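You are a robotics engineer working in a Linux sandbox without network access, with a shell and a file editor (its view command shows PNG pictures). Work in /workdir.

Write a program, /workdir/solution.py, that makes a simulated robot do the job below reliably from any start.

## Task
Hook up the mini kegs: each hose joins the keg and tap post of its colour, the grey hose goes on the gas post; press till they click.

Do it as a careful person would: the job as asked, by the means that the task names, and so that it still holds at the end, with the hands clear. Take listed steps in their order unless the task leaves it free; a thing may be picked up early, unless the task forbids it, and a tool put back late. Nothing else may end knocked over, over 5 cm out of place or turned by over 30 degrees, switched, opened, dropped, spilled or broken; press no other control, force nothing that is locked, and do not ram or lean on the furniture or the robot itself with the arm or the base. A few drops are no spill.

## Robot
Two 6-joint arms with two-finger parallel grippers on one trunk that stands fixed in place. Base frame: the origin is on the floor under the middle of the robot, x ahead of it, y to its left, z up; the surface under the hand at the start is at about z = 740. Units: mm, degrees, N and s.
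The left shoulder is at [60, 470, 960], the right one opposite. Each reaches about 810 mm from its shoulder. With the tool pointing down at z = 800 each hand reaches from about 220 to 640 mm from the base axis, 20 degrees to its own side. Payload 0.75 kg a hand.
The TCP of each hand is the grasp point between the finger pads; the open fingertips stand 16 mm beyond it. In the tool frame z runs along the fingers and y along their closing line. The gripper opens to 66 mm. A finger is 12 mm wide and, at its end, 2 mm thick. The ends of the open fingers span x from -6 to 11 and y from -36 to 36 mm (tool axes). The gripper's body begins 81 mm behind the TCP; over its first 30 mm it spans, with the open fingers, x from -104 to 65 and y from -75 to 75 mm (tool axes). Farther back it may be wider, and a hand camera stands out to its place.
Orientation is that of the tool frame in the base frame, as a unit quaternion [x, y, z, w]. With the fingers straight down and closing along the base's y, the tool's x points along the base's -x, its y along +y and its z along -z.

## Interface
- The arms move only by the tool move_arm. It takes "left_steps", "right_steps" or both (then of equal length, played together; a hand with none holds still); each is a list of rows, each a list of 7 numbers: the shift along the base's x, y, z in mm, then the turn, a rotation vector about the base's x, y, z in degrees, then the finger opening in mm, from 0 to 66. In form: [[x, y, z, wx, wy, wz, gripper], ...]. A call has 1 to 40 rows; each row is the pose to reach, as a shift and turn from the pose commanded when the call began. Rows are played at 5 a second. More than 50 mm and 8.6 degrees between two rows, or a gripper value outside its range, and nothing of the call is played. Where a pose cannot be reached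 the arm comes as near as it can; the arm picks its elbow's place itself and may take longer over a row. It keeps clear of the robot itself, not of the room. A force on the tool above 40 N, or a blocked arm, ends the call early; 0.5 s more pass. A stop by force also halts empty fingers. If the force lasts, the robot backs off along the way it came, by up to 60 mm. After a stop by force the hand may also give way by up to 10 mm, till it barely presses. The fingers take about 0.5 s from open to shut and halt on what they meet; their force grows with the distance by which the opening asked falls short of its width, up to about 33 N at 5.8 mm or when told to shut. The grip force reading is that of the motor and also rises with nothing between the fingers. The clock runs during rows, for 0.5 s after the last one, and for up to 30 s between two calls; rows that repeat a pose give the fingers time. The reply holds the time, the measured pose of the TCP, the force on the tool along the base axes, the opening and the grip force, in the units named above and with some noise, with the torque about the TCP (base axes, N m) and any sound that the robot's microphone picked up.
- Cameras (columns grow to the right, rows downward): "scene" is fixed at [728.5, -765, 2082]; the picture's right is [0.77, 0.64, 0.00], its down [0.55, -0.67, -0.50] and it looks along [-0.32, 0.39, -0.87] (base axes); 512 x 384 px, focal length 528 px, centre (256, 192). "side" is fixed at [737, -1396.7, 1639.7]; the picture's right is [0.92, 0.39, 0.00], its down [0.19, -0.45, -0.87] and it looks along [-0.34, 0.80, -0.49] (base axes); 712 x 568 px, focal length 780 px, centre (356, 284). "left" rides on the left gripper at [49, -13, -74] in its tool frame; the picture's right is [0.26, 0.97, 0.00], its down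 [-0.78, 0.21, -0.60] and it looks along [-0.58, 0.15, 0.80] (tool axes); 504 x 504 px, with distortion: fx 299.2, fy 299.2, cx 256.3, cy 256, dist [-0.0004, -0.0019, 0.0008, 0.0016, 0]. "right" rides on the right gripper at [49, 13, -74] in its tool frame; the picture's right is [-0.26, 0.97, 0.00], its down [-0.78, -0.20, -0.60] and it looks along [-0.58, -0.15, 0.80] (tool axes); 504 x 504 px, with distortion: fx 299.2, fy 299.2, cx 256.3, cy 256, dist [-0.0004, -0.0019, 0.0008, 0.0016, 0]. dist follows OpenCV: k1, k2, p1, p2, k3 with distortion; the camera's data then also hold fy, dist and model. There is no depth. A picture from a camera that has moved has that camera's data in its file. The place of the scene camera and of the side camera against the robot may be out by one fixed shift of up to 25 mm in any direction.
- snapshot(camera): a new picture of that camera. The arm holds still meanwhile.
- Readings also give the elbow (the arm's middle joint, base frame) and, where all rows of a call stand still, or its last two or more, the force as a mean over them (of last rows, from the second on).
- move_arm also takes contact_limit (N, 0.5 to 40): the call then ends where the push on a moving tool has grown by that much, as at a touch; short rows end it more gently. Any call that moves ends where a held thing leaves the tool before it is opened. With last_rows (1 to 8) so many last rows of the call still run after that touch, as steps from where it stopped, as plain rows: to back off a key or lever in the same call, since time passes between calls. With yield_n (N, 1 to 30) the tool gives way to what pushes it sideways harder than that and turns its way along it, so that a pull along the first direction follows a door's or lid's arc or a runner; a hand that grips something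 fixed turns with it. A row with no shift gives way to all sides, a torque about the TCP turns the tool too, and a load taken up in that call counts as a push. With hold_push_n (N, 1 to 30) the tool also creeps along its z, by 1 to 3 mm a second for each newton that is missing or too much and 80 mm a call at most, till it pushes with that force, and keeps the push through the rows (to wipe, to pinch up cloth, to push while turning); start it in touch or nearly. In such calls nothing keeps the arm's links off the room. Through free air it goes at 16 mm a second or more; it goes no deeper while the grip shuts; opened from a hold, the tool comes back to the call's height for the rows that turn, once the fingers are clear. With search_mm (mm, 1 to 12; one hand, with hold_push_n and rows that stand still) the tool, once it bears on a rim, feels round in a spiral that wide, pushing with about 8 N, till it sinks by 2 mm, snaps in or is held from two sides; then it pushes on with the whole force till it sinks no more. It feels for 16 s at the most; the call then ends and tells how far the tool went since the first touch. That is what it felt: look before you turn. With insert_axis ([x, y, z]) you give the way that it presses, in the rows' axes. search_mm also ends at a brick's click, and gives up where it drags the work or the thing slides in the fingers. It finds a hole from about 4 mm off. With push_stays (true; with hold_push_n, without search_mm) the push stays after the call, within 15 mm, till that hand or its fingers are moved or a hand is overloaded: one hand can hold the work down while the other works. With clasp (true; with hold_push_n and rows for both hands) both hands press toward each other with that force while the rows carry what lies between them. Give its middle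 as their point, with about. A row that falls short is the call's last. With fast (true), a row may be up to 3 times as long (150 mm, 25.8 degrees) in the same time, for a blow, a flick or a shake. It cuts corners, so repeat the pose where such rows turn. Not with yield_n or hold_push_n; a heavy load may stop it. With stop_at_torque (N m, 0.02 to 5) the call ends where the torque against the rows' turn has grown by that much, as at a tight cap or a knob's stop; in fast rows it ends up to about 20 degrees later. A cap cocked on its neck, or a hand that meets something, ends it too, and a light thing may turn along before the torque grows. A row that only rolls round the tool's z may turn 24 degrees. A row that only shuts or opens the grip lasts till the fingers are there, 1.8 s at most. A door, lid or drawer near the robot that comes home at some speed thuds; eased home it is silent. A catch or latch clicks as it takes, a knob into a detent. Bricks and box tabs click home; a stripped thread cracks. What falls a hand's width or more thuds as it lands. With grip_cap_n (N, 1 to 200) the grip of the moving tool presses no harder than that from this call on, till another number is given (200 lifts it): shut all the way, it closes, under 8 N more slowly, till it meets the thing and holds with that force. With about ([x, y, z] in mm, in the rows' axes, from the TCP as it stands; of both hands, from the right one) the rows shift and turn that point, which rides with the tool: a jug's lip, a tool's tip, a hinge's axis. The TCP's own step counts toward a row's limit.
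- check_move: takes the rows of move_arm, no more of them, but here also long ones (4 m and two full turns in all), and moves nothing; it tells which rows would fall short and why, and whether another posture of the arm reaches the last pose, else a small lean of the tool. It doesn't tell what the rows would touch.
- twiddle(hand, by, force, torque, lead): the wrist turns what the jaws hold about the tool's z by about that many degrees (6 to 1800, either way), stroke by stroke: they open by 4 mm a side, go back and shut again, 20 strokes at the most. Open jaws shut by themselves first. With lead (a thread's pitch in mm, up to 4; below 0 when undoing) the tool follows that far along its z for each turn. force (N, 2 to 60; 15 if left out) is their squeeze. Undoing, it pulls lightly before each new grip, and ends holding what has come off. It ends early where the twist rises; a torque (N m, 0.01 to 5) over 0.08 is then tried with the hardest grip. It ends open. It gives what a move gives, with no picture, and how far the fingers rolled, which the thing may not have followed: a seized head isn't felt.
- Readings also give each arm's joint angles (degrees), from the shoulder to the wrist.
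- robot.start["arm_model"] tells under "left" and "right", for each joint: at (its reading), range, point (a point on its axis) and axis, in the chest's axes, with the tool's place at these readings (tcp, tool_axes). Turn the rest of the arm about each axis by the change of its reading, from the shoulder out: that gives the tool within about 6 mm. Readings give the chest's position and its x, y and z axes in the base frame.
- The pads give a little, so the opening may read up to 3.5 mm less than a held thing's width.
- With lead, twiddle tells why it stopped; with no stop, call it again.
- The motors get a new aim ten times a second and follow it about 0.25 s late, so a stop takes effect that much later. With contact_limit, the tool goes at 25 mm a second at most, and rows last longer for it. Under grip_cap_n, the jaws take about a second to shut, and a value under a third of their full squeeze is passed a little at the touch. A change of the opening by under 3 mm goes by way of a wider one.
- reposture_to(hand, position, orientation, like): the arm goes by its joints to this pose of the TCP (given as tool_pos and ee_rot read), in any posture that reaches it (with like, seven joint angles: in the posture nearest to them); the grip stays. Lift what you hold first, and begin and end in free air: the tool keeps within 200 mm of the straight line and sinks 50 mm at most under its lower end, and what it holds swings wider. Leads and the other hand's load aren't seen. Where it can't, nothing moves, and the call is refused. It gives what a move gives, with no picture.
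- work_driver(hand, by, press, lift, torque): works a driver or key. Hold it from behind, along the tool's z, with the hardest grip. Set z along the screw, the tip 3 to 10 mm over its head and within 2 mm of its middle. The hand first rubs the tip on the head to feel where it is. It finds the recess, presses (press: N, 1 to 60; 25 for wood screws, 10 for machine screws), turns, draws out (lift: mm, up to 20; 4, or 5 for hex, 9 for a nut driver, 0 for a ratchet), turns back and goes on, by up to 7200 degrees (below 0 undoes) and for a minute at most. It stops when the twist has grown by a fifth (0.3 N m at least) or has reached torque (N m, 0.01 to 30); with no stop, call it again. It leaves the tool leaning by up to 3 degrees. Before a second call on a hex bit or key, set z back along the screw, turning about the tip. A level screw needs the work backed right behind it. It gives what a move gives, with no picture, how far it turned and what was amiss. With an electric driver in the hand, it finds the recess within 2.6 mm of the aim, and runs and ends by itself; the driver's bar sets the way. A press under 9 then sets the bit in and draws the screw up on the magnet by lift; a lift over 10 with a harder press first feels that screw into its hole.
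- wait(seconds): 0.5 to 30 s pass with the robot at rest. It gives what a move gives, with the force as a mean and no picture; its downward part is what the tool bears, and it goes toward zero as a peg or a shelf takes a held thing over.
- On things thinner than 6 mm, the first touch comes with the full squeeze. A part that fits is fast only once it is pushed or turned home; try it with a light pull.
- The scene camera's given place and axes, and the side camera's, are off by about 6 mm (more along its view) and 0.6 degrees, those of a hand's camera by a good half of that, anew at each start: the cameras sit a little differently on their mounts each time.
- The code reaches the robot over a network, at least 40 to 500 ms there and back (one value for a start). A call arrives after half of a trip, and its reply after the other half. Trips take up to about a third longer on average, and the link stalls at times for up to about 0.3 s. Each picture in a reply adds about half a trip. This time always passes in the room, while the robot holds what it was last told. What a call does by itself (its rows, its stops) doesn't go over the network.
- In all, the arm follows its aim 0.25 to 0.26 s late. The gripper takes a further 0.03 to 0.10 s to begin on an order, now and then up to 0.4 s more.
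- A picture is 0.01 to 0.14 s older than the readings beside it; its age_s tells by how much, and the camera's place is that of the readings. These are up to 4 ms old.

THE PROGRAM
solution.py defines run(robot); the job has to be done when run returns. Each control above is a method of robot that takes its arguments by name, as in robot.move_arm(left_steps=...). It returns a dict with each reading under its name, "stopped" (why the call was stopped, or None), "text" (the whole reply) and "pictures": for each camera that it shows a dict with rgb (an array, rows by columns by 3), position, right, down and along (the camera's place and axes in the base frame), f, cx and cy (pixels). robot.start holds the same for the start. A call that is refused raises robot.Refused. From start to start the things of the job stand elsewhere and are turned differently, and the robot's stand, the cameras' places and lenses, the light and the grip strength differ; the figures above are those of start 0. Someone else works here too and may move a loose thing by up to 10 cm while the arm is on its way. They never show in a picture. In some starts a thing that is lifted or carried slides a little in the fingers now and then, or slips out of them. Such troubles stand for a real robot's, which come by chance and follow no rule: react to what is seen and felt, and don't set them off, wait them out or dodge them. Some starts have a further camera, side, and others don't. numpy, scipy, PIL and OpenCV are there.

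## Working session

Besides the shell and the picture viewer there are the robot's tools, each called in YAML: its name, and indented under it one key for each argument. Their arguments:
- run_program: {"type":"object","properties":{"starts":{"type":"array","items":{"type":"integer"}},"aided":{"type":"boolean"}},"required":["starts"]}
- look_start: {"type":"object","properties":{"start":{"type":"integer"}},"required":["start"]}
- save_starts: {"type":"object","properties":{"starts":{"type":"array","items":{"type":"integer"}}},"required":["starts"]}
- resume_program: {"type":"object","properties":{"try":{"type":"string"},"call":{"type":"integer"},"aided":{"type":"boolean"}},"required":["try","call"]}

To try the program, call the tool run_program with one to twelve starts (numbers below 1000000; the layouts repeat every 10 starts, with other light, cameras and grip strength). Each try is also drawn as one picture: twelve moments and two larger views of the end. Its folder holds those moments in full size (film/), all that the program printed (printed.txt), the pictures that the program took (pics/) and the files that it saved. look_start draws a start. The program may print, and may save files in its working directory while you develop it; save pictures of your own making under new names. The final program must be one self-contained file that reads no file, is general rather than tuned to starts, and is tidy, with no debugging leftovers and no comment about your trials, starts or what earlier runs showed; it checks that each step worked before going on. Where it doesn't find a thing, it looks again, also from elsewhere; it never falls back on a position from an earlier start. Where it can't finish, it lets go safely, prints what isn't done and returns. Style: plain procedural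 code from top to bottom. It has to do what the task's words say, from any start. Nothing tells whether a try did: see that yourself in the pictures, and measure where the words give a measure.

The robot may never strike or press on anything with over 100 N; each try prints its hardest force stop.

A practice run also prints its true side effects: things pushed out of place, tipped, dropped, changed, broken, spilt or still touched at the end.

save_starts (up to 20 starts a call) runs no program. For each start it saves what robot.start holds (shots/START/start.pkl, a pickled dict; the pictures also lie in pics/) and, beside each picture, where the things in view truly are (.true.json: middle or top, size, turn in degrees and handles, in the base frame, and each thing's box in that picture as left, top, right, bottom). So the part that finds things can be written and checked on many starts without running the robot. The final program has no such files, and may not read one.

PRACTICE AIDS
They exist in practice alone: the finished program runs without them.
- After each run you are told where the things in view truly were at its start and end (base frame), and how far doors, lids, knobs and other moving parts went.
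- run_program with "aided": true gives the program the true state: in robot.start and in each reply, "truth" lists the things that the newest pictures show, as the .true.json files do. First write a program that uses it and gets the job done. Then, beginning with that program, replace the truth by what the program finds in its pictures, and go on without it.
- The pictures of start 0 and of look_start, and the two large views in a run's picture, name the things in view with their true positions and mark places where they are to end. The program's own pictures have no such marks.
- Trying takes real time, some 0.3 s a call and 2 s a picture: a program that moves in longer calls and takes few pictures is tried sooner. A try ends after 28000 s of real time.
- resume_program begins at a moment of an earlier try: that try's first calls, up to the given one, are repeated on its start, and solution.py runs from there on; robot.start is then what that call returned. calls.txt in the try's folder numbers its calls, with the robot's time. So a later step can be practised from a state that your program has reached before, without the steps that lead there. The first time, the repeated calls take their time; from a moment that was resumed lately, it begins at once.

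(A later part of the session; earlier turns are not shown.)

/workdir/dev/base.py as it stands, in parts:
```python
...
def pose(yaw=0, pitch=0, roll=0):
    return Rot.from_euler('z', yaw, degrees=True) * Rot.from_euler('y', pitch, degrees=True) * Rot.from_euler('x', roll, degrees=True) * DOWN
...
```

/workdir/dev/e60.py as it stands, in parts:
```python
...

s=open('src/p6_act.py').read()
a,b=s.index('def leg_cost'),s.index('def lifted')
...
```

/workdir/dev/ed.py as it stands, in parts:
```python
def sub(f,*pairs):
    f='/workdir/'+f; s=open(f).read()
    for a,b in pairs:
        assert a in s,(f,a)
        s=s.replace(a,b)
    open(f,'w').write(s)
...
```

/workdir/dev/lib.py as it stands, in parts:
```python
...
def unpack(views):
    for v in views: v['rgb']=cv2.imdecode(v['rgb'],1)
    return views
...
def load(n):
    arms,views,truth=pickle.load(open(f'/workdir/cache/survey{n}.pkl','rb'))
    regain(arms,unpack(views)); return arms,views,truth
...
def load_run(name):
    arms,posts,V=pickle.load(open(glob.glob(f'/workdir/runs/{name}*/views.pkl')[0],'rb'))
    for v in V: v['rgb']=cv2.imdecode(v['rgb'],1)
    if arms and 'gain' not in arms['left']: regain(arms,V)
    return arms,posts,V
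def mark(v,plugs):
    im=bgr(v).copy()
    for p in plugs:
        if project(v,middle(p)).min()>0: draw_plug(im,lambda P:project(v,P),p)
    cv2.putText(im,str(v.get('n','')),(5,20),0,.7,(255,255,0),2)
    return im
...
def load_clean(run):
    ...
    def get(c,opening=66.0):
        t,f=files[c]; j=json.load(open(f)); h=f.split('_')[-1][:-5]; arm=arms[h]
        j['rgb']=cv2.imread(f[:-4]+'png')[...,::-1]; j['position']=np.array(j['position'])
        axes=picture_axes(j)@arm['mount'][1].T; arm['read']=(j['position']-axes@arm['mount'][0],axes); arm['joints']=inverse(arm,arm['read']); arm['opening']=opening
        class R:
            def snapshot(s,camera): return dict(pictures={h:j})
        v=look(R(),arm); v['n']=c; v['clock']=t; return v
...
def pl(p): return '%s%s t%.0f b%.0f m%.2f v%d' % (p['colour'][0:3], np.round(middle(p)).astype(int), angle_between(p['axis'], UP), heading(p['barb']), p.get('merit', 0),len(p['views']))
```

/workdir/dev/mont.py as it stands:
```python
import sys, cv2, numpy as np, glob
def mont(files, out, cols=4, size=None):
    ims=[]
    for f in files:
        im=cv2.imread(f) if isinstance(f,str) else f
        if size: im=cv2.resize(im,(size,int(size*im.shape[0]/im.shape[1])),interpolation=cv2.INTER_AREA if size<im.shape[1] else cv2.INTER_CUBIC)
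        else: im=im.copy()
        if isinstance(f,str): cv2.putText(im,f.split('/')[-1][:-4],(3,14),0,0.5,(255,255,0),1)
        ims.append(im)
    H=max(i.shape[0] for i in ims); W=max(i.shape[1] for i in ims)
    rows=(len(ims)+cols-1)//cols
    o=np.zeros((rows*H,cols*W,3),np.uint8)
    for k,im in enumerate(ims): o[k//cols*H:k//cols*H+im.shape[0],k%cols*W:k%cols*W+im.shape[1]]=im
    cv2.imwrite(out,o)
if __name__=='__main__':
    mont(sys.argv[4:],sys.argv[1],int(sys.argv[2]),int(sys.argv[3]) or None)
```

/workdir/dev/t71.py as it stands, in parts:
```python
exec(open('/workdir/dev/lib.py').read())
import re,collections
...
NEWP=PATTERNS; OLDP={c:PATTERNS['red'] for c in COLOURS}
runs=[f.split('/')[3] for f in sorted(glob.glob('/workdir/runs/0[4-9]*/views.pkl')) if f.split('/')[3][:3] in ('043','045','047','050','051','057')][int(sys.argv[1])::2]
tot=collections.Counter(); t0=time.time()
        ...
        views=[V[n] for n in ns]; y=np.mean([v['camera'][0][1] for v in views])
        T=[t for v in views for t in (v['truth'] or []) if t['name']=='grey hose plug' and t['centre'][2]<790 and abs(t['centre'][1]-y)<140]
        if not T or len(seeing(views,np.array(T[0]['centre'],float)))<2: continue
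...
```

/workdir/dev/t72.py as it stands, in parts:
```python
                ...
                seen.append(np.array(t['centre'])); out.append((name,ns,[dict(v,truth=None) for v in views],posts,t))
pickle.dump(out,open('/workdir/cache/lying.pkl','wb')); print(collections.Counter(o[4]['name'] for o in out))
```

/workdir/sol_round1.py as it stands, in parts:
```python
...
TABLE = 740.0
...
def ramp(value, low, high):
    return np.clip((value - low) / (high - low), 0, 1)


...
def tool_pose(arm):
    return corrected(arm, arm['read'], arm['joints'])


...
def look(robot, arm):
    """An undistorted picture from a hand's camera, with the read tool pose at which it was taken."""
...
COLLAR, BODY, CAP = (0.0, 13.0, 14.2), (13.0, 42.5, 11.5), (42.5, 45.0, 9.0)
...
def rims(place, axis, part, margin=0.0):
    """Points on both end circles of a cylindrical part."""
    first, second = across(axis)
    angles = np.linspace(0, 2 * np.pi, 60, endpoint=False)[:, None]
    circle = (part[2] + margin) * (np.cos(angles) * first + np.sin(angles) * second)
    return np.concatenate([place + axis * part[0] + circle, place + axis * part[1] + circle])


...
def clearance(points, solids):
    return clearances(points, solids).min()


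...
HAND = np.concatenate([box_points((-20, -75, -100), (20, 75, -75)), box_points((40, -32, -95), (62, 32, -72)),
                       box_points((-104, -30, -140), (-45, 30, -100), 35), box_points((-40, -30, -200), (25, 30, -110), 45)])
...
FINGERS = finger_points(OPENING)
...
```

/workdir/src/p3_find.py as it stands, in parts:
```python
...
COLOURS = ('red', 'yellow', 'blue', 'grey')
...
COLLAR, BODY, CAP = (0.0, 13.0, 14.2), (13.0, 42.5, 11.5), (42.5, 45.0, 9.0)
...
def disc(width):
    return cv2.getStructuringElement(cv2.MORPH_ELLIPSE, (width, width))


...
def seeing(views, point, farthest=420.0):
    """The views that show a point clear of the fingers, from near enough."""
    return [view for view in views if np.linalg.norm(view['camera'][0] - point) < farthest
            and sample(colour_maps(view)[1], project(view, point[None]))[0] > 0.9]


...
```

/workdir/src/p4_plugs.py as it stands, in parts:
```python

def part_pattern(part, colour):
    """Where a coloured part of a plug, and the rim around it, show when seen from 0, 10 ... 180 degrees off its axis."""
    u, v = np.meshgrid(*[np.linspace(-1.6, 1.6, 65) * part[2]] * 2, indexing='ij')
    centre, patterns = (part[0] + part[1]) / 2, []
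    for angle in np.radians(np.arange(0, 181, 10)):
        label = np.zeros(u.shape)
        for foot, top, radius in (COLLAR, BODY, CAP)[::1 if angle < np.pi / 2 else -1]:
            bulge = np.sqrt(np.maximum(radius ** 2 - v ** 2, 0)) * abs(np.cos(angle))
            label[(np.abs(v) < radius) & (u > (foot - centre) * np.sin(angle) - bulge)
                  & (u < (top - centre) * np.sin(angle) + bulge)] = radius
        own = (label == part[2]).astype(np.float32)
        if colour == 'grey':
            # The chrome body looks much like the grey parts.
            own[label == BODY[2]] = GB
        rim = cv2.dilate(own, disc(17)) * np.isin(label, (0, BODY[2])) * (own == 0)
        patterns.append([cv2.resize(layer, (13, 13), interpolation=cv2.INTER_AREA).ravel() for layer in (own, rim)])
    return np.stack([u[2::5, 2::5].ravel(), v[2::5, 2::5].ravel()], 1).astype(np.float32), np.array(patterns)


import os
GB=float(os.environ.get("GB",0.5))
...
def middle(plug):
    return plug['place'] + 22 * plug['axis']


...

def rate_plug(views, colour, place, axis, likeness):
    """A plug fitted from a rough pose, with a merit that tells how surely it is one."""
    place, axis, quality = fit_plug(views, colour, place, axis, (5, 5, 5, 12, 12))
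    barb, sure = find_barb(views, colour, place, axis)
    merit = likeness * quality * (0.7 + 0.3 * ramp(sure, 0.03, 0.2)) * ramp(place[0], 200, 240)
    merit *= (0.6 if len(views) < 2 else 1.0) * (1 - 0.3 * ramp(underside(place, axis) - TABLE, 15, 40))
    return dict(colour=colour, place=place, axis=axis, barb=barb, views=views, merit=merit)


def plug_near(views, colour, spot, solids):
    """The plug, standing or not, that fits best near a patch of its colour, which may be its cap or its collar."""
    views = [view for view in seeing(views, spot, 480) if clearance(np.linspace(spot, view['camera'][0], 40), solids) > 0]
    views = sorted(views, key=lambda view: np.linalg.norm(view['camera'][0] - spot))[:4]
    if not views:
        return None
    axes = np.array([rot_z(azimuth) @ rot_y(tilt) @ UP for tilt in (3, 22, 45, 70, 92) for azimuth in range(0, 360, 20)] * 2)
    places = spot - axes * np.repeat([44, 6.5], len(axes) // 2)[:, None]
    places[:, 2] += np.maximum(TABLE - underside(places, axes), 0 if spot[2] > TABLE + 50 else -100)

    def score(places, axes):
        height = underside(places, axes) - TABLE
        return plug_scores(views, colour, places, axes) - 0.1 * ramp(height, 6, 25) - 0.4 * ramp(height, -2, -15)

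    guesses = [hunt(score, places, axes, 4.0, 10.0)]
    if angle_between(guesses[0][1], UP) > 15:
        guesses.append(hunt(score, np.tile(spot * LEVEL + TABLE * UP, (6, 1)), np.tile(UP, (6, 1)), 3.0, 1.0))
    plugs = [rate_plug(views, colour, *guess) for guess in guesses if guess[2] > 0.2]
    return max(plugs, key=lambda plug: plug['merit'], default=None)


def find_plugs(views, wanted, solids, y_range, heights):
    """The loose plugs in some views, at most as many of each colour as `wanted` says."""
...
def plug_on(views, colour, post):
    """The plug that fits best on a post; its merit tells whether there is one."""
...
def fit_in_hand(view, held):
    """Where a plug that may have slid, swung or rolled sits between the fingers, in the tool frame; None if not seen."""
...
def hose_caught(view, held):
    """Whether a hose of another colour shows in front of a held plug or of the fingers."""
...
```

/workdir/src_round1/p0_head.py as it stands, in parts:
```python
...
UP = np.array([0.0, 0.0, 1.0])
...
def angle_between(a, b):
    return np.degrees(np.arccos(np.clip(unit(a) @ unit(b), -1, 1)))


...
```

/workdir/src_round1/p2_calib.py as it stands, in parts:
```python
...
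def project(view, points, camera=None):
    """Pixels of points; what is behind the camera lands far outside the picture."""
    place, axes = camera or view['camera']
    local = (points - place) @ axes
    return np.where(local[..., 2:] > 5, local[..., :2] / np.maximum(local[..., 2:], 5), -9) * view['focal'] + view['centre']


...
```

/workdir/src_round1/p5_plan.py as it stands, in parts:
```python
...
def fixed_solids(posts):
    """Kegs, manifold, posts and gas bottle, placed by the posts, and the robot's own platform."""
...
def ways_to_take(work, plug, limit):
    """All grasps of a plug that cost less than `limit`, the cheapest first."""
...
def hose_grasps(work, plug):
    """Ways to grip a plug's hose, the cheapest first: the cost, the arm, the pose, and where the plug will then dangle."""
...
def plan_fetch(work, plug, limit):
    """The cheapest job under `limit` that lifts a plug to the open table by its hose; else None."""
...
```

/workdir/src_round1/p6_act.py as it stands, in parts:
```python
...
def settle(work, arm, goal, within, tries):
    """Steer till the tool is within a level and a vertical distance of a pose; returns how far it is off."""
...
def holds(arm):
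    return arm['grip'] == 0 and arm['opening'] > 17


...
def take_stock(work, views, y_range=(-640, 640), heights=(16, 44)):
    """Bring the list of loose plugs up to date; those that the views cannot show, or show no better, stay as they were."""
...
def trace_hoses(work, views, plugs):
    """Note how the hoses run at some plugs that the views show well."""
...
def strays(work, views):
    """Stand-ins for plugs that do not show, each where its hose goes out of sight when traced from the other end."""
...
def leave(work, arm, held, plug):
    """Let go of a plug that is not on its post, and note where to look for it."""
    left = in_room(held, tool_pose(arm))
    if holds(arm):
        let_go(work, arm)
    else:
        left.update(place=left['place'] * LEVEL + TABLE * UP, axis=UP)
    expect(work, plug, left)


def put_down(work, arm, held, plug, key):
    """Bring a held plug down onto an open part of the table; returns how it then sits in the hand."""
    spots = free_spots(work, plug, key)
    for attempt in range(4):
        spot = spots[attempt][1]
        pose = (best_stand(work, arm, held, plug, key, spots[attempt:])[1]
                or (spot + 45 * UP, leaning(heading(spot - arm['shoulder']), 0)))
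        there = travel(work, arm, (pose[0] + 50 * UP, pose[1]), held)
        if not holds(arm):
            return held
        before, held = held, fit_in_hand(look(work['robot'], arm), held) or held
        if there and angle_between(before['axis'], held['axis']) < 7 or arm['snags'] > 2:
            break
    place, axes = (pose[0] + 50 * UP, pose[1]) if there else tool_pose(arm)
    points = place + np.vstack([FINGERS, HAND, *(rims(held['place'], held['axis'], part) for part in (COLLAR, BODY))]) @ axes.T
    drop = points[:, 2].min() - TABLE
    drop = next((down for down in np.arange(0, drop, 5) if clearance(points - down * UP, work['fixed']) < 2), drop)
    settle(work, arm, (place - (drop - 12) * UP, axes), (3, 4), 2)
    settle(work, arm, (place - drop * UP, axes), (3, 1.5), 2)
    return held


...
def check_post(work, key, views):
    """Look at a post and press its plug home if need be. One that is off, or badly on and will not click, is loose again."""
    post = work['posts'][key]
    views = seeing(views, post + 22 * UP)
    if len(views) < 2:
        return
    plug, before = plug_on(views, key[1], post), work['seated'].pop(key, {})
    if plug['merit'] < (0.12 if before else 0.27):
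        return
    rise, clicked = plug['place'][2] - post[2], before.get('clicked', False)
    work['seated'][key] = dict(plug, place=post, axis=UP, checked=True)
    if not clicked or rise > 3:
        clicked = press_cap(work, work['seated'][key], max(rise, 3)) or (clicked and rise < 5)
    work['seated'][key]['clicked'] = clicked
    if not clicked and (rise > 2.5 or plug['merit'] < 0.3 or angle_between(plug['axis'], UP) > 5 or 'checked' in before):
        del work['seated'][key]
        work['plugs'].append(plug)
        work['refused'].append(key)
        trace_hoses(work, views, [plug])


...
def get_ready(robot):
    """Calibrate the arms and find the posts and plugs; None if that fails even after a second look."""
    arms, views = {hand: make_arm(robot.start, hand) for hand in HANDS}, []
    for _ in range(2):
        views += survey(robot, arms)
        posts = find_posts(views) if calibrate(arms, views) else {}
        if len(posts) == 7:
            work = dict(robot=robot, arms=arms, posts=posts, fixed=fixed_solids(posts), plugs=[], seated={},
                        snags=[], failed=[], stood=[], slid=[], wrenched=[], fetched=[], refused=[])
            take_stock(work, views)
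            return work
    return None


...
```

View /workdir/v/a.png

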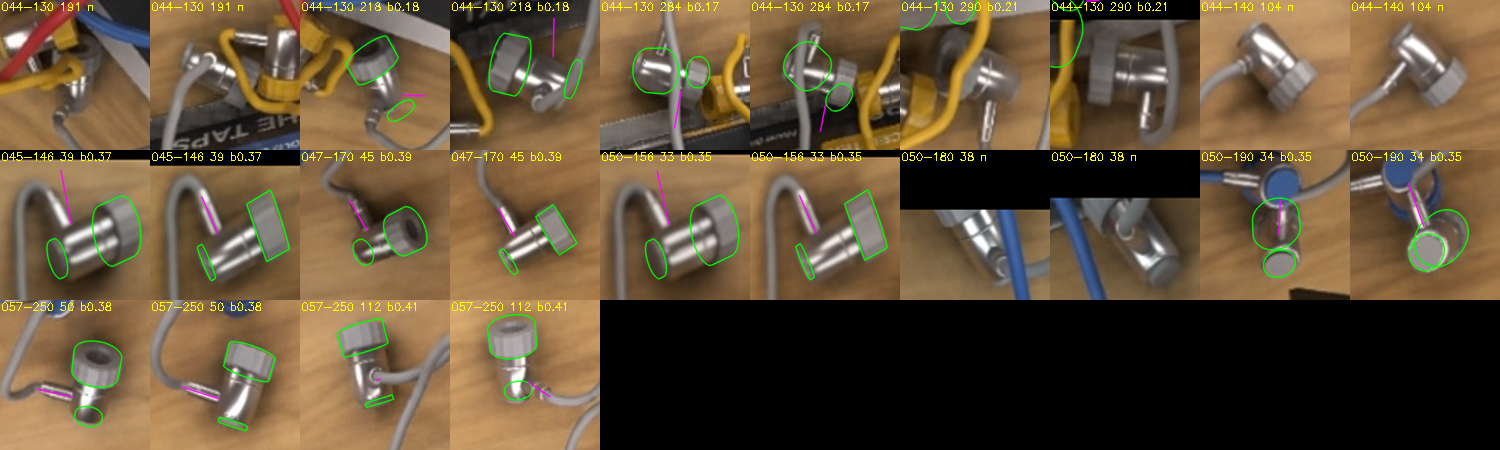

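```bash
cd /workdir && cat > dev/t75.py <<'EOF'
exec(open('/workdir/dev/lib.py').read())
cv2.setNumThreads(1)
import re
src=open('/workdir/src/p4_plugs.py').read(); src=src[src.index('def part_pattern'):src.index('import os')]
def make(gb,wide):
    global GB; GB=gb; d=dict(globals())
    exec(src.replace('cv2.dilate(own, disc(17))','cv2.dilate(np.maximum(own,%s*(own>0)).astype(np.float32), disc(17))'%wide),d)
    return {c:{p:d['part_pattern'](p,c) for p in (COLLAR,CAP)} for c in COLOURS}
VAR={'old':{c:PATTERNS['red'] for c in COLOURS},'.02':make(.02,0),'.15':make(.15,0),'.15w.5':make(.15,.5),'.15w1':make(.15,1),'.3w1':make(.3,1)}
if sys.argv[1]=='a':
    arms,posts,V=load_run('057_start230'); fixed=fixed_solids(posts); ims=[]
    for ns in ([44,45,46],[87,88,89]):
        views=[V[n] for n in ns]; y=np.mean([v['camera'][0][1] for v in views])
        for k,PATTERNS in VAR.items():
            P=find_plugs(views,dict(grey=3),fixed,(y-170,y+170),(16,44)); print(ns,k,[pl(p) for p in P])
            if k=='.15': ims+=[mark(v,P) for v in views]
    cv2.imwrite('/workdir/v/a.png',np.vstack([np.hstack(ims[:3]),np.hstack(ims[3:])]))
    import collections
    L=[l for l in pickle.load(open('/workdir/cache/lying.pkl','rb')) if l[4]['name'].startswith('grey')]
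    tot={k:collections.Counter() for k in VAR}; ms={k:[] for k in VAR}
    for name,ns,views,posts,t in L:
        views=unpack([dict(v) for v in views]); y=np.mean([v['camera'][0][1] for v in views]); at=np.array(t['centre'],float)
        for k,PATTERNS in VAR.items():
            P=find_plugs(views,dict(grey=1),fixed_solids(posts),(y-170,y+170),(16,44))
            r='none' if not P else 'good' if np.linalg.norm(middle(P[0])-at)<15 and abs(angle_between(P[0]['axis'],UP)-t['tilt'])<14 else 'bad' if np.linalg.norm(middle(P[0])-at)<45 else 'far'
            tot[k][r]+=1
            if r=='good': ms[k].append(P[0]['merit'])
    for k in VAR: print(k,dict(tot[k]),np.percentile(ms[k],[10,50])*100)
else:
    R={k:{True:[],False:[]} for k in VAR}; t0=time.time()
    for f in sorted(glob.glob('/workdir/runs/0[4-9]*/views.pkl'))[::-1]:
        name=f.split('/')[3]
        if name[:3] not in ('043','045','047','050','051','057') or time.time()-t0>110: continue
        arms,posts,V=load_run(name); post=posts['tap','grey']
        near=[v for v in V if np.linalg.norm(v['camera'][0]-post)<420 and v['opening']>60]
        for views in (seeing([v for v in near if v['n']<20],post+22*UP),seeing(near[-6:],post+22*UP)[-3:]):
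            T=[t for v in views for t in (v['truth'] or []) if t['name']=='grey hose plug']
            on=[np.linalg.norm(t['centre']-post-22*UP)<15 for t in T]
            if len(views)<2 or (any(on) and not all(on)): continue
            for k,PATTERNS in VAR.items(): R[k][any(on)].append(plug_on(views,'grey',post)['merit'])
    for k in VAR: print(k,'off',np.sort(R[k][False])[-6:]*100,len(R[k][False]),'on',np.sort(R[k][True])[:8]*100,len(R[k][True]))
EOF
(python dev/t75.py a > /tmp/o0 2>&1 & python dev/t75.py b > /tmp/o1 2>&1; wait); cat /tmp/o0 /tmp/o1
```

```text
[44, 45, 46] old ['gre[ 354 -447  760] t5 b-4 m0.14 v3']
[44, 45, 46] .02 ['gre[ 446 -298  770] t74 b-85 m0.24 v2', 'gre[ 355 -446  763] t5 b-6 m0.22 v3', 'gre[ 442 -396  750] t92 b-174 m0.13 v3']
[44, 45, 46] .15 ['gre[ 446 -310  756] t99 b139 m0.23 v2', 'gre[ 355 -446  763] t5 b-6 m0.21 v3', 'gre[ 443 -394  747] t94 b-162 m0.18 v3']
[44, 45, 46] .15w.5 ['gre[ 447 -310  757] t101 b47 m0.22 v2', 'gre[ 443 -393  746] t93 b-159 m0.20 v3', 'gre[ 355 -446  762] t6 b-5 m0.19 v3']
[44, 45, 46] .15w1 ['gre[ 446 -314  769] t60 b-108 m0.26 v2', 'gre[ 355 -446  762] t6 b-5 m0.19 v3', 'gre[ 445 -402  761] t9 b46 m0.14 v3']
[44, 45, 46] .3w1 ['gre[ 446 -320  769] t50 b-109 m0.24 v2', 'gre[ 355 -446  762] t6 b-5 m0.19 v3', 'gre[ 445 -394  746] t90 b-4 m0.18 v3']
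[87, 88, 89] old ['gre[ 329 -442  757] t86 b-92 m0.24 v3']
[87, 88, 89] .02 ['gre[ 329 -443  755] t93 b-97 m0.27 v3', 'gre[ 448 -313  761] t114 b84 m0.23 v2', 'gre[ 446 -385  749] t78 b145 m0.16 v3']
[87, 88, 89] .15 ['gre[ 446 -313  760] t103 b124 m0.23 v2', 'gre[ 327 -445  757] t82 b-43 m0.23 v3']
[87, 88, 89] .15w.5 ['gre[ 329 -443  754] t95 b-97 m0.29 v3', 'gre[ 445 -320  772] t34 b-109 m0.22 v2']
[87, 88, 89] .15w1 ['gre[ 329 -445  754] t95 b-94 m0.31 v3', 'gre[ 446 -306  762] t72 b43 m0.28 v2', 'gre[ 445 -385  750] t76 b135 m0.14 v2']
[87, 88, 89] .3w1 ['gre[ 446 -317  768] t57 b75 m0.27 v2', 'gre[ 329 -445  759] t80 b-31 m0.20 v3', 'gre[ 445 -386  751] t80 b147 m0.15 v3']
old {'none': 10, 'bad': 6, 'good': 27, 'far': 1} [27.  31.9]
.02 {'far': 2, 'none': 2, 'bad': 4, 'good': 36} [29.6 38.3]
.15 {'far': 1, 'none': 3, 'bad': 3, 'good': 37} [27.5 36.6]
.15w.5 {'far': 3, 'none': 3, 'bad': 3, 'good': 35} [28.9 36.4]
.15w1 {'far': 3, 'none': 4, 'good': 36, 'bad': 1} [28.2 36.3]
.3w1 {'far': 4, 'none': 3, 'good': 36, 'bad': 1} [27.2 34.5]
old off [ 9.2  9.2  9.8 10.6 11.5 32.6] 37 on [23.2 30.4 31.5 31.6 33.  33.5 33.9 34.1] 28
.02 off [11.4 11.6 12.6 12.8 13.3 40.2] 37 on [33.1 37.2 37.6 37.6 41.3 42.5 42.5 42.7] 28
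.15 off [10.8 11.  11.1 11.4 12.5 35.4] 37 on [19.7 27.6 36.5 37.2 37.8 39.4 39.5 39.8] 28
.15w.5 off [10.7 11.1 11.1 12.2 12.7 36.3] 37 on [28.2 32.1 33.5 34.6 34.8 36.9 39.4 41.4] 28
.15w1 off [10.8 11.  11.5 12.5 12.8 36.7] 37 on [24.8 27.  34.9 36.4 36.9 37.9 38.6 38.9] 28
.3w1 off [10.6 10.6 11.5 12.4 13.  33.4] 37 on [16.5 29.5 31.  31.4 32.8 33.8 37.2 37.7] 28
```

View /workdir/v/a.png

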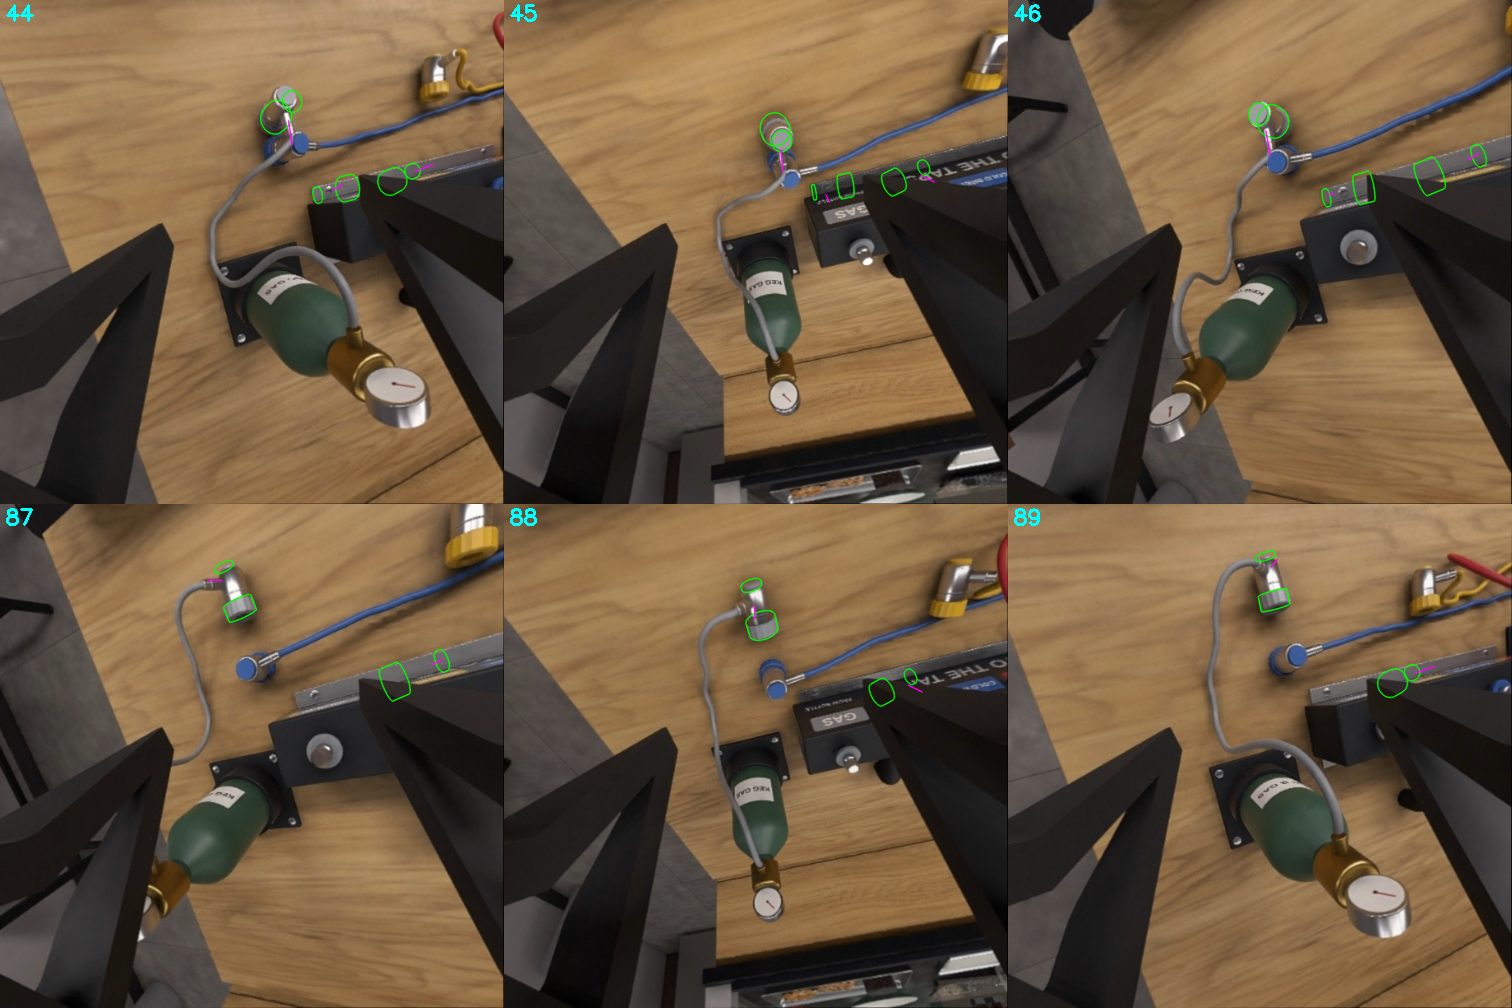

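```bash
cd /workdir && cat > /tmp/e3.py <<'EOF'
import sys; sys.path.insert(0,'/workdir/dev')
from ed import *
sub('src/p4_plugs.py',
('''        if colour == 'grey':
            # The chrome body looks much like the grey parts.
            own[label == BODY[2]] = GB
        rim = cv2.dilate(own, disc(17)) * np.isin(label, (0, BODY[2])) * (own == 0)
''','''        # The chrome body stands out against every colour but grey.
        rim = cv2.dilate(own, disc(17)) * np.isin(label, (0,) if colour == 'grey' else (0, BODY[2]))
'''),
('import os\nGB=float(os.environ.get("GB",0.5))\n',''),
('def rate_plug(views, colour, place, axis, likeness):','def rate_plug(views, colour, solids, place, axis, likeness):'),
('rate_plug(views, colour, *guess)','rate_plug(views, colour, solids, *guess)'),
('''15, 40))
    return dict(colour=colour, place=place, axis=axis, barb=barb, views=views, merit=merit)''','''15, 40))
    if colour == 'grey':
        # The flanges of the fixed things are grey too.
        merit *= 0.55 + 0.45 * ramp(clearance((place + 22 * axis)[None], solids), 15, 30)
    return dict(colour=colour, place=place, axis=axis, barb=barb, views=views, merit=merit)'''))
sub('src/p6_act.py',('(0.12 if before else 0.27)','(0.15 if before else 0.27)'),
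('''def put_down(work, arm, held, plug, key):''','''def touch_down(work, arm, held, pose):
    """Lower a held plug from a pose till it just meets the table, or whatever else is under it."""
    place, axes = pose
    points = place + np.vstack([FINGERS, HAND, *(rims(held['place'], held['axis'], part) for part in (COLLAR, BODY))]) @ axes.T
    drop = points[:, 2].min() - TABLE
    drop = next((down for down in np.arange(0, drop, 5) if clearance(points - down * UP, work['fixed']) < 2), drop)
    settle(work, arm, (place - (drop - 12) * UP, axes), (3, 4), 2)
    settle(work, arm, (place - drop * UP, axes), (3, 1.5), 2)


def put_down(work, arm, held, plug, key):'''),
('''    place, axes = (pose[0] + 50 * UP, pose[1]) if there else tool_pose(arm)
    points = place + np.vstack([FINGERS, HAND, *(rims(held['place'], held['axis'], part) for part in (COLLAR, BODY))]) @ axes.T
    drop = points[:, 2].min() - TABLE
    drop = next((down for down in np.arange(0, drop, 5) if clearance(points - down * UP, work['fixed']) < 2), drop)
    settle(work, arm, (place - (drop - 12) * UP, axes), (3, 4), 2)
    settle(work, arm, (place - drop * UP, axes), (3, 1.5), 2)
''','''    touch_down(work, arm, held, (pose[0] + 50 * UP, pose[1]) if there else tool_pose(arm))
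'''),
('''    if holds(arm):
        held = fit_in_hand(look(work['robot'], arm), held) or held
    if holds(arm) and job['kind'] == 'seat':''','''    if holds(arm):
        view = look(work['robot'], arm)
        held = fit_in_hand(view, held) or held
        if 'way' not in job and work['fouled'].count(key) < 2 and hose_caught(view, held):
            work['fouled'].append(key)
            work['failed'].append(job['pose'])
            touch_down(work, arm, held, tool_pose(arm))
            leave(work, arm, held, plug)
            return
    if holds(arm) and job['kind'] == 'seat':'''),
("fetched=[], refused=[])","fetched=[], refused=[], fouled=[])"))
EOF
python /tmp/e3.py; ./build.sh dev; cp sol_round1.py solution.py;  (python dev/t71.py 0 > /tmp/o0 & python dev/t71.py 1 > /tmp/o1; wait); cat /tmp/o0 /tmp/o1; python dev/t73.py grey
```

```text
2201 solution.py
050_start180 [115, 116, 117] ['none', 'bad'] [ 416. -249.  759.] 98 gre[ 412 -253  760] t78 b-63 m0.18 v3
050_start180 [164, 165, 166] ['bad', 'good'] [ 416. -249.  759.] 98 gre[ 411 -249  757] t85 b-77 m0.18 v3
047_start160 [55, 56, 57] ['bad', 'good'] [ 328. -469.  758.] 96 gre[ 321 -469  753] t96 b-82 m0.35 v3
047_start160 [99, 100, 101] ['bad', 'good'] [ 328. -469.  758.] 96 gre[ 321 -470  753] t96 b-82 m0.40 v3
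047_start160 [165, 166, 167] ['none', 'good'] [ 341. -428.  758.] 96 gre[ 332 -428  752] t100 b-42 m0.47 v3
047_start160 [178, 179, 180] ['bad', 'good'] [ 336. -322.  756.] 96 gre[ 331 -321  756] t88 b-77 m0.30 v3
[((False, 'bad', 'bad'), 3), ((False, 'bad', 'good'), 4), ((False, 'good', 'good'), 23), ((False, 'none', 'bad'), 1), ((False, 'none', 'good'), 1), ((False, 'none', 'none'), 3), ((True, 'good', 'good'), 66)]
057_start240 [23, 24, 25] ['bad', 'good'] [ 347. -365.  766.] 12 gre[ 339 -365  764] t11 b-38 m0.32 v3
057_start240 [47, 48, 49] ['bad', 'good'] [ 319. -376.  757.] 96 gre[ 314 -374  753] t96 b-80 m0.43 v3
057_start240 [130, 131, 132] ['bad', 'good'] [ 308. -314.  753.] 96 gre[ 303 -310  757] t90 b-86 m0.42 v2
057_start240 [136, 137, 138] ['bad', 'good'] [ 313. -337.  753.] 90 gre[ 306 -335  754] t89 b-71 m0.47 v3
050_start190 [64, 65, 66] ['none', 'bad'] [ 299. -474.  758.] 96 gre[ 287 -471  752] t106 b-85 m0.14 v3
050_start156 [85, 86, 87] ['bad', 'good'] [ 297. -292.  753.] 96 gre[ 305 -286  753] t96 b-33 m0.35 v2
050_start156 [122, 123, 124] ['good', 'bad'] [ 297. -292.  753.] 96 gre[ 305 -286  758] t77 b-163 m0.32 v3
050_start156 [151, 152, 153] ['bad', 'good'] [ 297. -292.  753.] 96 gre[ 307 -286  754] t91 b-164 m0.33 v3
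047_start170 [45, 46, 47] ['bad', 'good'] [ 326. -541.  753.] 96 gre[ 314 -545  754] t94 b14 m0.41 v3
047_start170 [89, 90, 91] ['none', 'good'] [ 433. -282.  765.] 59 gre[ 428 -281  762] t57 b-78 m0.17 v3
047_start170 [95, 96, 97] ['none', 'good'] [ 433. -282.  765.] 59 gre[ 426 -280  759] t51 b-72 m0.17 v3
047_start170 [101, 102, 103] ['none', 'good'] [ 433. -282.  765.] 59 gre[ 428 -281  765] t59 b-77 m0.14 v3
047_start170 [107, 108, 109] ['bad', 'good'] [ 433. -282.  765.] 59 gre[ 425 -281  763] t47 b-72 m0.15 v3
047_start170 [113, 114, 115] ['none', 'good'] [ 433. -282.  765.] 59 gre[ 427 -281  765] t51 b-75 m0.14 v3
047_start170 [125, 126, 127] ['bad', 'none'] [ 433. -282.  765.] 59 []
047_start170 [131, 132, 133] ['none', 'good'] [ 433. -282.  765.] 59 gre[ 428 -281  763] t57 b-79 m0.15 v3
[((False, 'bad', 'bad'), 1), ((False, 'bad', 'good'), 7), ((False, 'bad', 'none'), 1), ((False, 'good', 'bad'), 1), ((False, 'good', 'good'), 19), ((False, 'none', 'bad'), 1), ((False, 'none', 'good'), 5), ((False, 'none', 'none'), 1), ((True, 'bad', 'good'), 1), ((True, 'good', 'good'), 73)]
[(('grey', False, 'none'), 1), (('grey', True, 'bad'), 9), (('grey', True, 'good'), 30), (('grey', True, 'none'), 4)] 13.640978813171387
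```

```bash
cd /workdir && ls dev/t6[5-9].py dev/t7*.py; cat dev/t68.py | head -40; cat dev/t70.py | head -40; cat dev/t72.py | head -40; cat runs/059_start414/printed.txt; grep -c . runs/059_start414/calls.txt; grep snapshot runs/059_start414/calls.txt | tail -130 | awk '{printf "%s:%s ",$1,$2}'
```

```text
dev/t65.py
dev/t66.py
dev/t67.py
dev/t68.py
dev/t69.py
dev/t7.py
dev/t70.py
dev/t71.py
dev/t72.py
dev/t73.py
dev/t74.py
dev/t75.py
exec(open('/workdir/dev/lib.py').read())
import re
out=[]
for f in sorted(glob.glob('/workdir/runs/0[3-9]*/views.pkl')):
    try: arms,posts,V=pickle.load(open(f,'rb'))
    except Exception as e: continue
    name=f.split('/')[3]
    for i,v in enumerate(V):
        if 'prior' in v and 'gain' in v and v['opening']>17:
            first='prior' not in V[i-1]
            out.append(dict(v,run=name,first=first,truth=None,prior={k:v['prior'][k] for k in ('colour','place','axis','barb','width')},fit=None if v['fit'] is None else {k:v['fit'][k] for k in ('colour','place','axis','barb','width')}))
pickle.dump(out,open('/workdir/cache/inhand.pkl','wb')); print(len(out),sum(v['first'] for v in out),len({v['run'] for v in out}))
exec(open('/workdir/dev/lib.py').read())
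work,get,C=load_clean('059_start414')
g=dict(colour='grey',place=np.array([462,-393,740.]),axis=UP,barb=towards(120))
rows=[]
_pn=plug_near
def plug_near(views,colour,spot,solids):
    r=_pn(views,colour,spot,solids); print('  near',spot,r and pl(r)); return r
for cs in ((49,51,53),(57,59,61)):
    views=[get(c) for c in cs]
    P=find_plugs(views,dict(grey=1),work['fixed'],(-563,-223),(16,44)); print([pl(p) for p in P])
    print('true',plug_scores(views,'grey',g['place'][None],UP[None]),fit_plug(views,'grey',g['place'],UP,(5,5,5,12,12)),find_barb(views,'grey',g['place'],UP))
    ims=[]
    for w in views:
        im,f=crop(w,middle(g),55,250); draw_plug(im,f,g); ims.append(im)
    rows.append(np.hstack(ims+[crop(dict(w,rgb=np.dstack([(colour_maps(w)[0][3]*255).astype(np.uint8)]*3)),middle(g),55,250)[0] for w in views]))
cv2.imwrite('/workdir/v/a.png',np.vstack(rows))
exec(open('/workdir/dev/lib.py').read())
import re,collections
runs=[f.split('/')[3] for f in sorted(glob.glob('/workdir/runs/0[4-9]*/views.pkl')) if f.split('/')[3][:3] in ('043','044','045','047','050','051','057')]
out=[]
for name in runs:
    arms,posts,V=pickle.load(open(f'/workdir/runs/{name}/views.pkl','rb')); seen=[]
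    for ns in [eval(m) for m in re.findall(r'stock [0-2]\.\ds (\[[\d, ]+\])',open(f'/workdir/runs/{name}/dbg.txt').read())]:
        views=[V[n] for n in ns]; y=np.mean([v['camera'][0][1] for v in views])
        if len({v['hand'] for v in views})>1: continue
        for t in [t for v in views for t in (v['truth'] or []) if 'plug' in t['name'] and t['centre'][2]<790 and abs(t['centre'][1]-y)<90 and t['tilt']>30]:
            if all(np.linalg.norm(np.array(t['centre'])-s)>4 for s in seen):
                seen.append(np.array(t['centre'])); out.append((name,ns,[dict(v,truth=None) for v in views],posts,t))
pickle.dump(out,open('/workdir/cache/lying.pkl','wb')); print(collections.Counter(o[4]['name'] for o in out))
red keg: not hooked up
1313
972:1629.0 974:1632.0 977:1643.4 978:1643.5 980:1647.0 981:1647.1 983:1650.4 984:1650.5 986:1655.3 987:1655.5 989:1659.3 990:1659.4 992:1662.9 993:1663.0 995:1666.3 996:1666.4 998:1671.3 999:1671.4 1001:1674.7 1002:1674.7 1004:1677.4 1005:1677.5 1009:1685.2 1029:1707.1 1047:1731.3 1052:1736.9 1054:1740.4 1068:1761.4 1070:1768.7 1072:1776.1 1074:1778.2 1076:1785.7 1078:1793.0 1080:1796.0 1082:1799.0 1085:1805.2 1088:1808.0 1090:1813.9 1092:1816.9 1095:1832.1 1097:1835.1 1100:1846.7 1102:1849.2 1104:1857.4 1107:1869.6 1108:1869.7 1110:1873.2 1111:1873.3 1113:1876.5 1114:1876.7 1116:1881.5 1117:1881.6 1119:1885.5 1120:1885.6 1122:1889.1 1123:1889.2 1125:1892.5 1126:1892.6 1128:1897.5 1129:1897.6 1131:1900.8 1132:1900.9 1134:1903.6 1135:1903.7 1138:1913.2 1140:1915.8 1142:1920.7 1162:1954.1 1164:1956.3 1166:1958.9 1169:1971.0 1170:1971.1 1172:1974.6 1173:1974.7 1175:1978.0 1176:1978.1 1178:1983.0 1179:1983.1 1181:1987.0 1182:1987.0 1184:1990.5 1185:1990.6 1187:1993.9 1188:1994.0 1190:1998.9 1191:1999.0 1193:2002.3 1194:2002.4 1196:2005.1 1197:2005.2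 1220:2048.5 1222:2050.7 1225:2065.6 1227:2070.4 1229:2072.9 1251:2106.7 1253:2109.0 1255:2111.8 1258:2122.5 1259:2122.6 1261:2126.1 1262:2126.2 1264:2129.5 1265:2129.6 1267:2134.5 1268:2134.6 1270:2138.5 1271:2138.6 1273:2142.1 1274:2142.2 1276:2145.4 1277:2145.5 1279:2150.4 1280:2150.5 1282:2153.8 1283:2153.9 1285:2156.6 1286:2156.7 1289:2173.2 1291:2180.5 1293:2187.9 1295:2190.1 1297:2197.7 1299:2205.1 1301:2208.0 1303:2211.1 1305:2214.2 1307:2217.2 1310:2232.4 1312:2235.4 
```

```bash
cd /workdir && cat > dev/t76.py <<'EOF'
exec(open('/workdir/dev/lib.py').read())
work,get,C=load_clean('059_start414')
print({k:v.round() for k,v in work['posts'].items()})
A=[get(c) for c in (1251,1253,1255)]; S=[get(c) for c in C if 1258<=c<=1286]
for key in work['posts']:
    if key!=('keg','red'):
        p=plug_on(seeing(S,work['posts'][key]+22*UP),key[1],work['posts'][key]); work['seated'][key]=dict(p,place=work['posts'][key],axis=UP)
take_stock(work,S,heights=(16,44,72,100,128)); print('survey',[pl(p) for p in work['plugs']])
take_stock(work,A); print('close',[pl(p) for p in work['plugs']])
trace_hoses(work,A,work['plugs']); P=work['plugs']; H=[p['hose'] for p in P]; print([h[::4].round() for h in H])
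for p in P: print(len(hose_grasps(work,p)), len(ways_to_take(work,p,80)))
work['plugs']=[]
for s in strays(work,S):
    print(s['hidden'],s['hose'][::6].round().tolist(),len(hose_grasps(work,s))); H.append(s['hose']); j=plan_fetch(work,s,80); print(j and (j['cost'],j['pose'][0],j['top'],j['last']))
ims=[]
for v in A+sorted(S,key=lambda v:np.linalg.norm(v['camera'][0]-work['posts']['keg','red']))[:3]:
    im=mark(v,P)
    for h in H:
        for q in project(v,h): cv2.circle(im,tuple(int(x) for x in q),1,(0,255,0),-1)
    ims.append(im)
cv2.imwrite('/workdir/v/a.png',np.vstack([np.hstack(ims[:3]),np.hstack(ims[3:])]))
EOF
python dev/t76.py
```

```text
{('keg', 'red'): array([ 537., -140.,  918.]), ('keg', 'blue'): array([538., 121., 919.]), ('keg', 'yellow'): array([538., -10., 918.]), ('tap', 'red'): array([ 538., -270.,  822.]), ('tap', 'blue'): array([ 538., -340.,  822.]), ('tap', 'yellow'): array([ 538., -410.,  822.]), ('tap', 'grey'): array([ 538., -480.,  822.])}
survey ['red[ 495 -211  757] t90 b-7 m0.30 v4']
close ['red[ 495 -210  758] t88 b176 m0.32 v3']
[array([[ 480., -199.,  788.]])]
0 0
277.0 [[533.0, -103.0, 884.0], [504.0, -119.0, 897.0], [482.0, -146.0, 901.0], [450.0, -160.0, 897.0], [436.0, -186.0, 907.0], [437.0, -218.0, 900.0], [438.0, -244.0, 876.0], [450.0, -270.0, 855.0], [482.0, -274.0, 853.0]] 126
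(np.float64(20.11572794614768), array([ 482.6, -145.5,  906.8]), np.float64(1040.0792814982537), array([ 291.3, -154.5,  874.9]))
```

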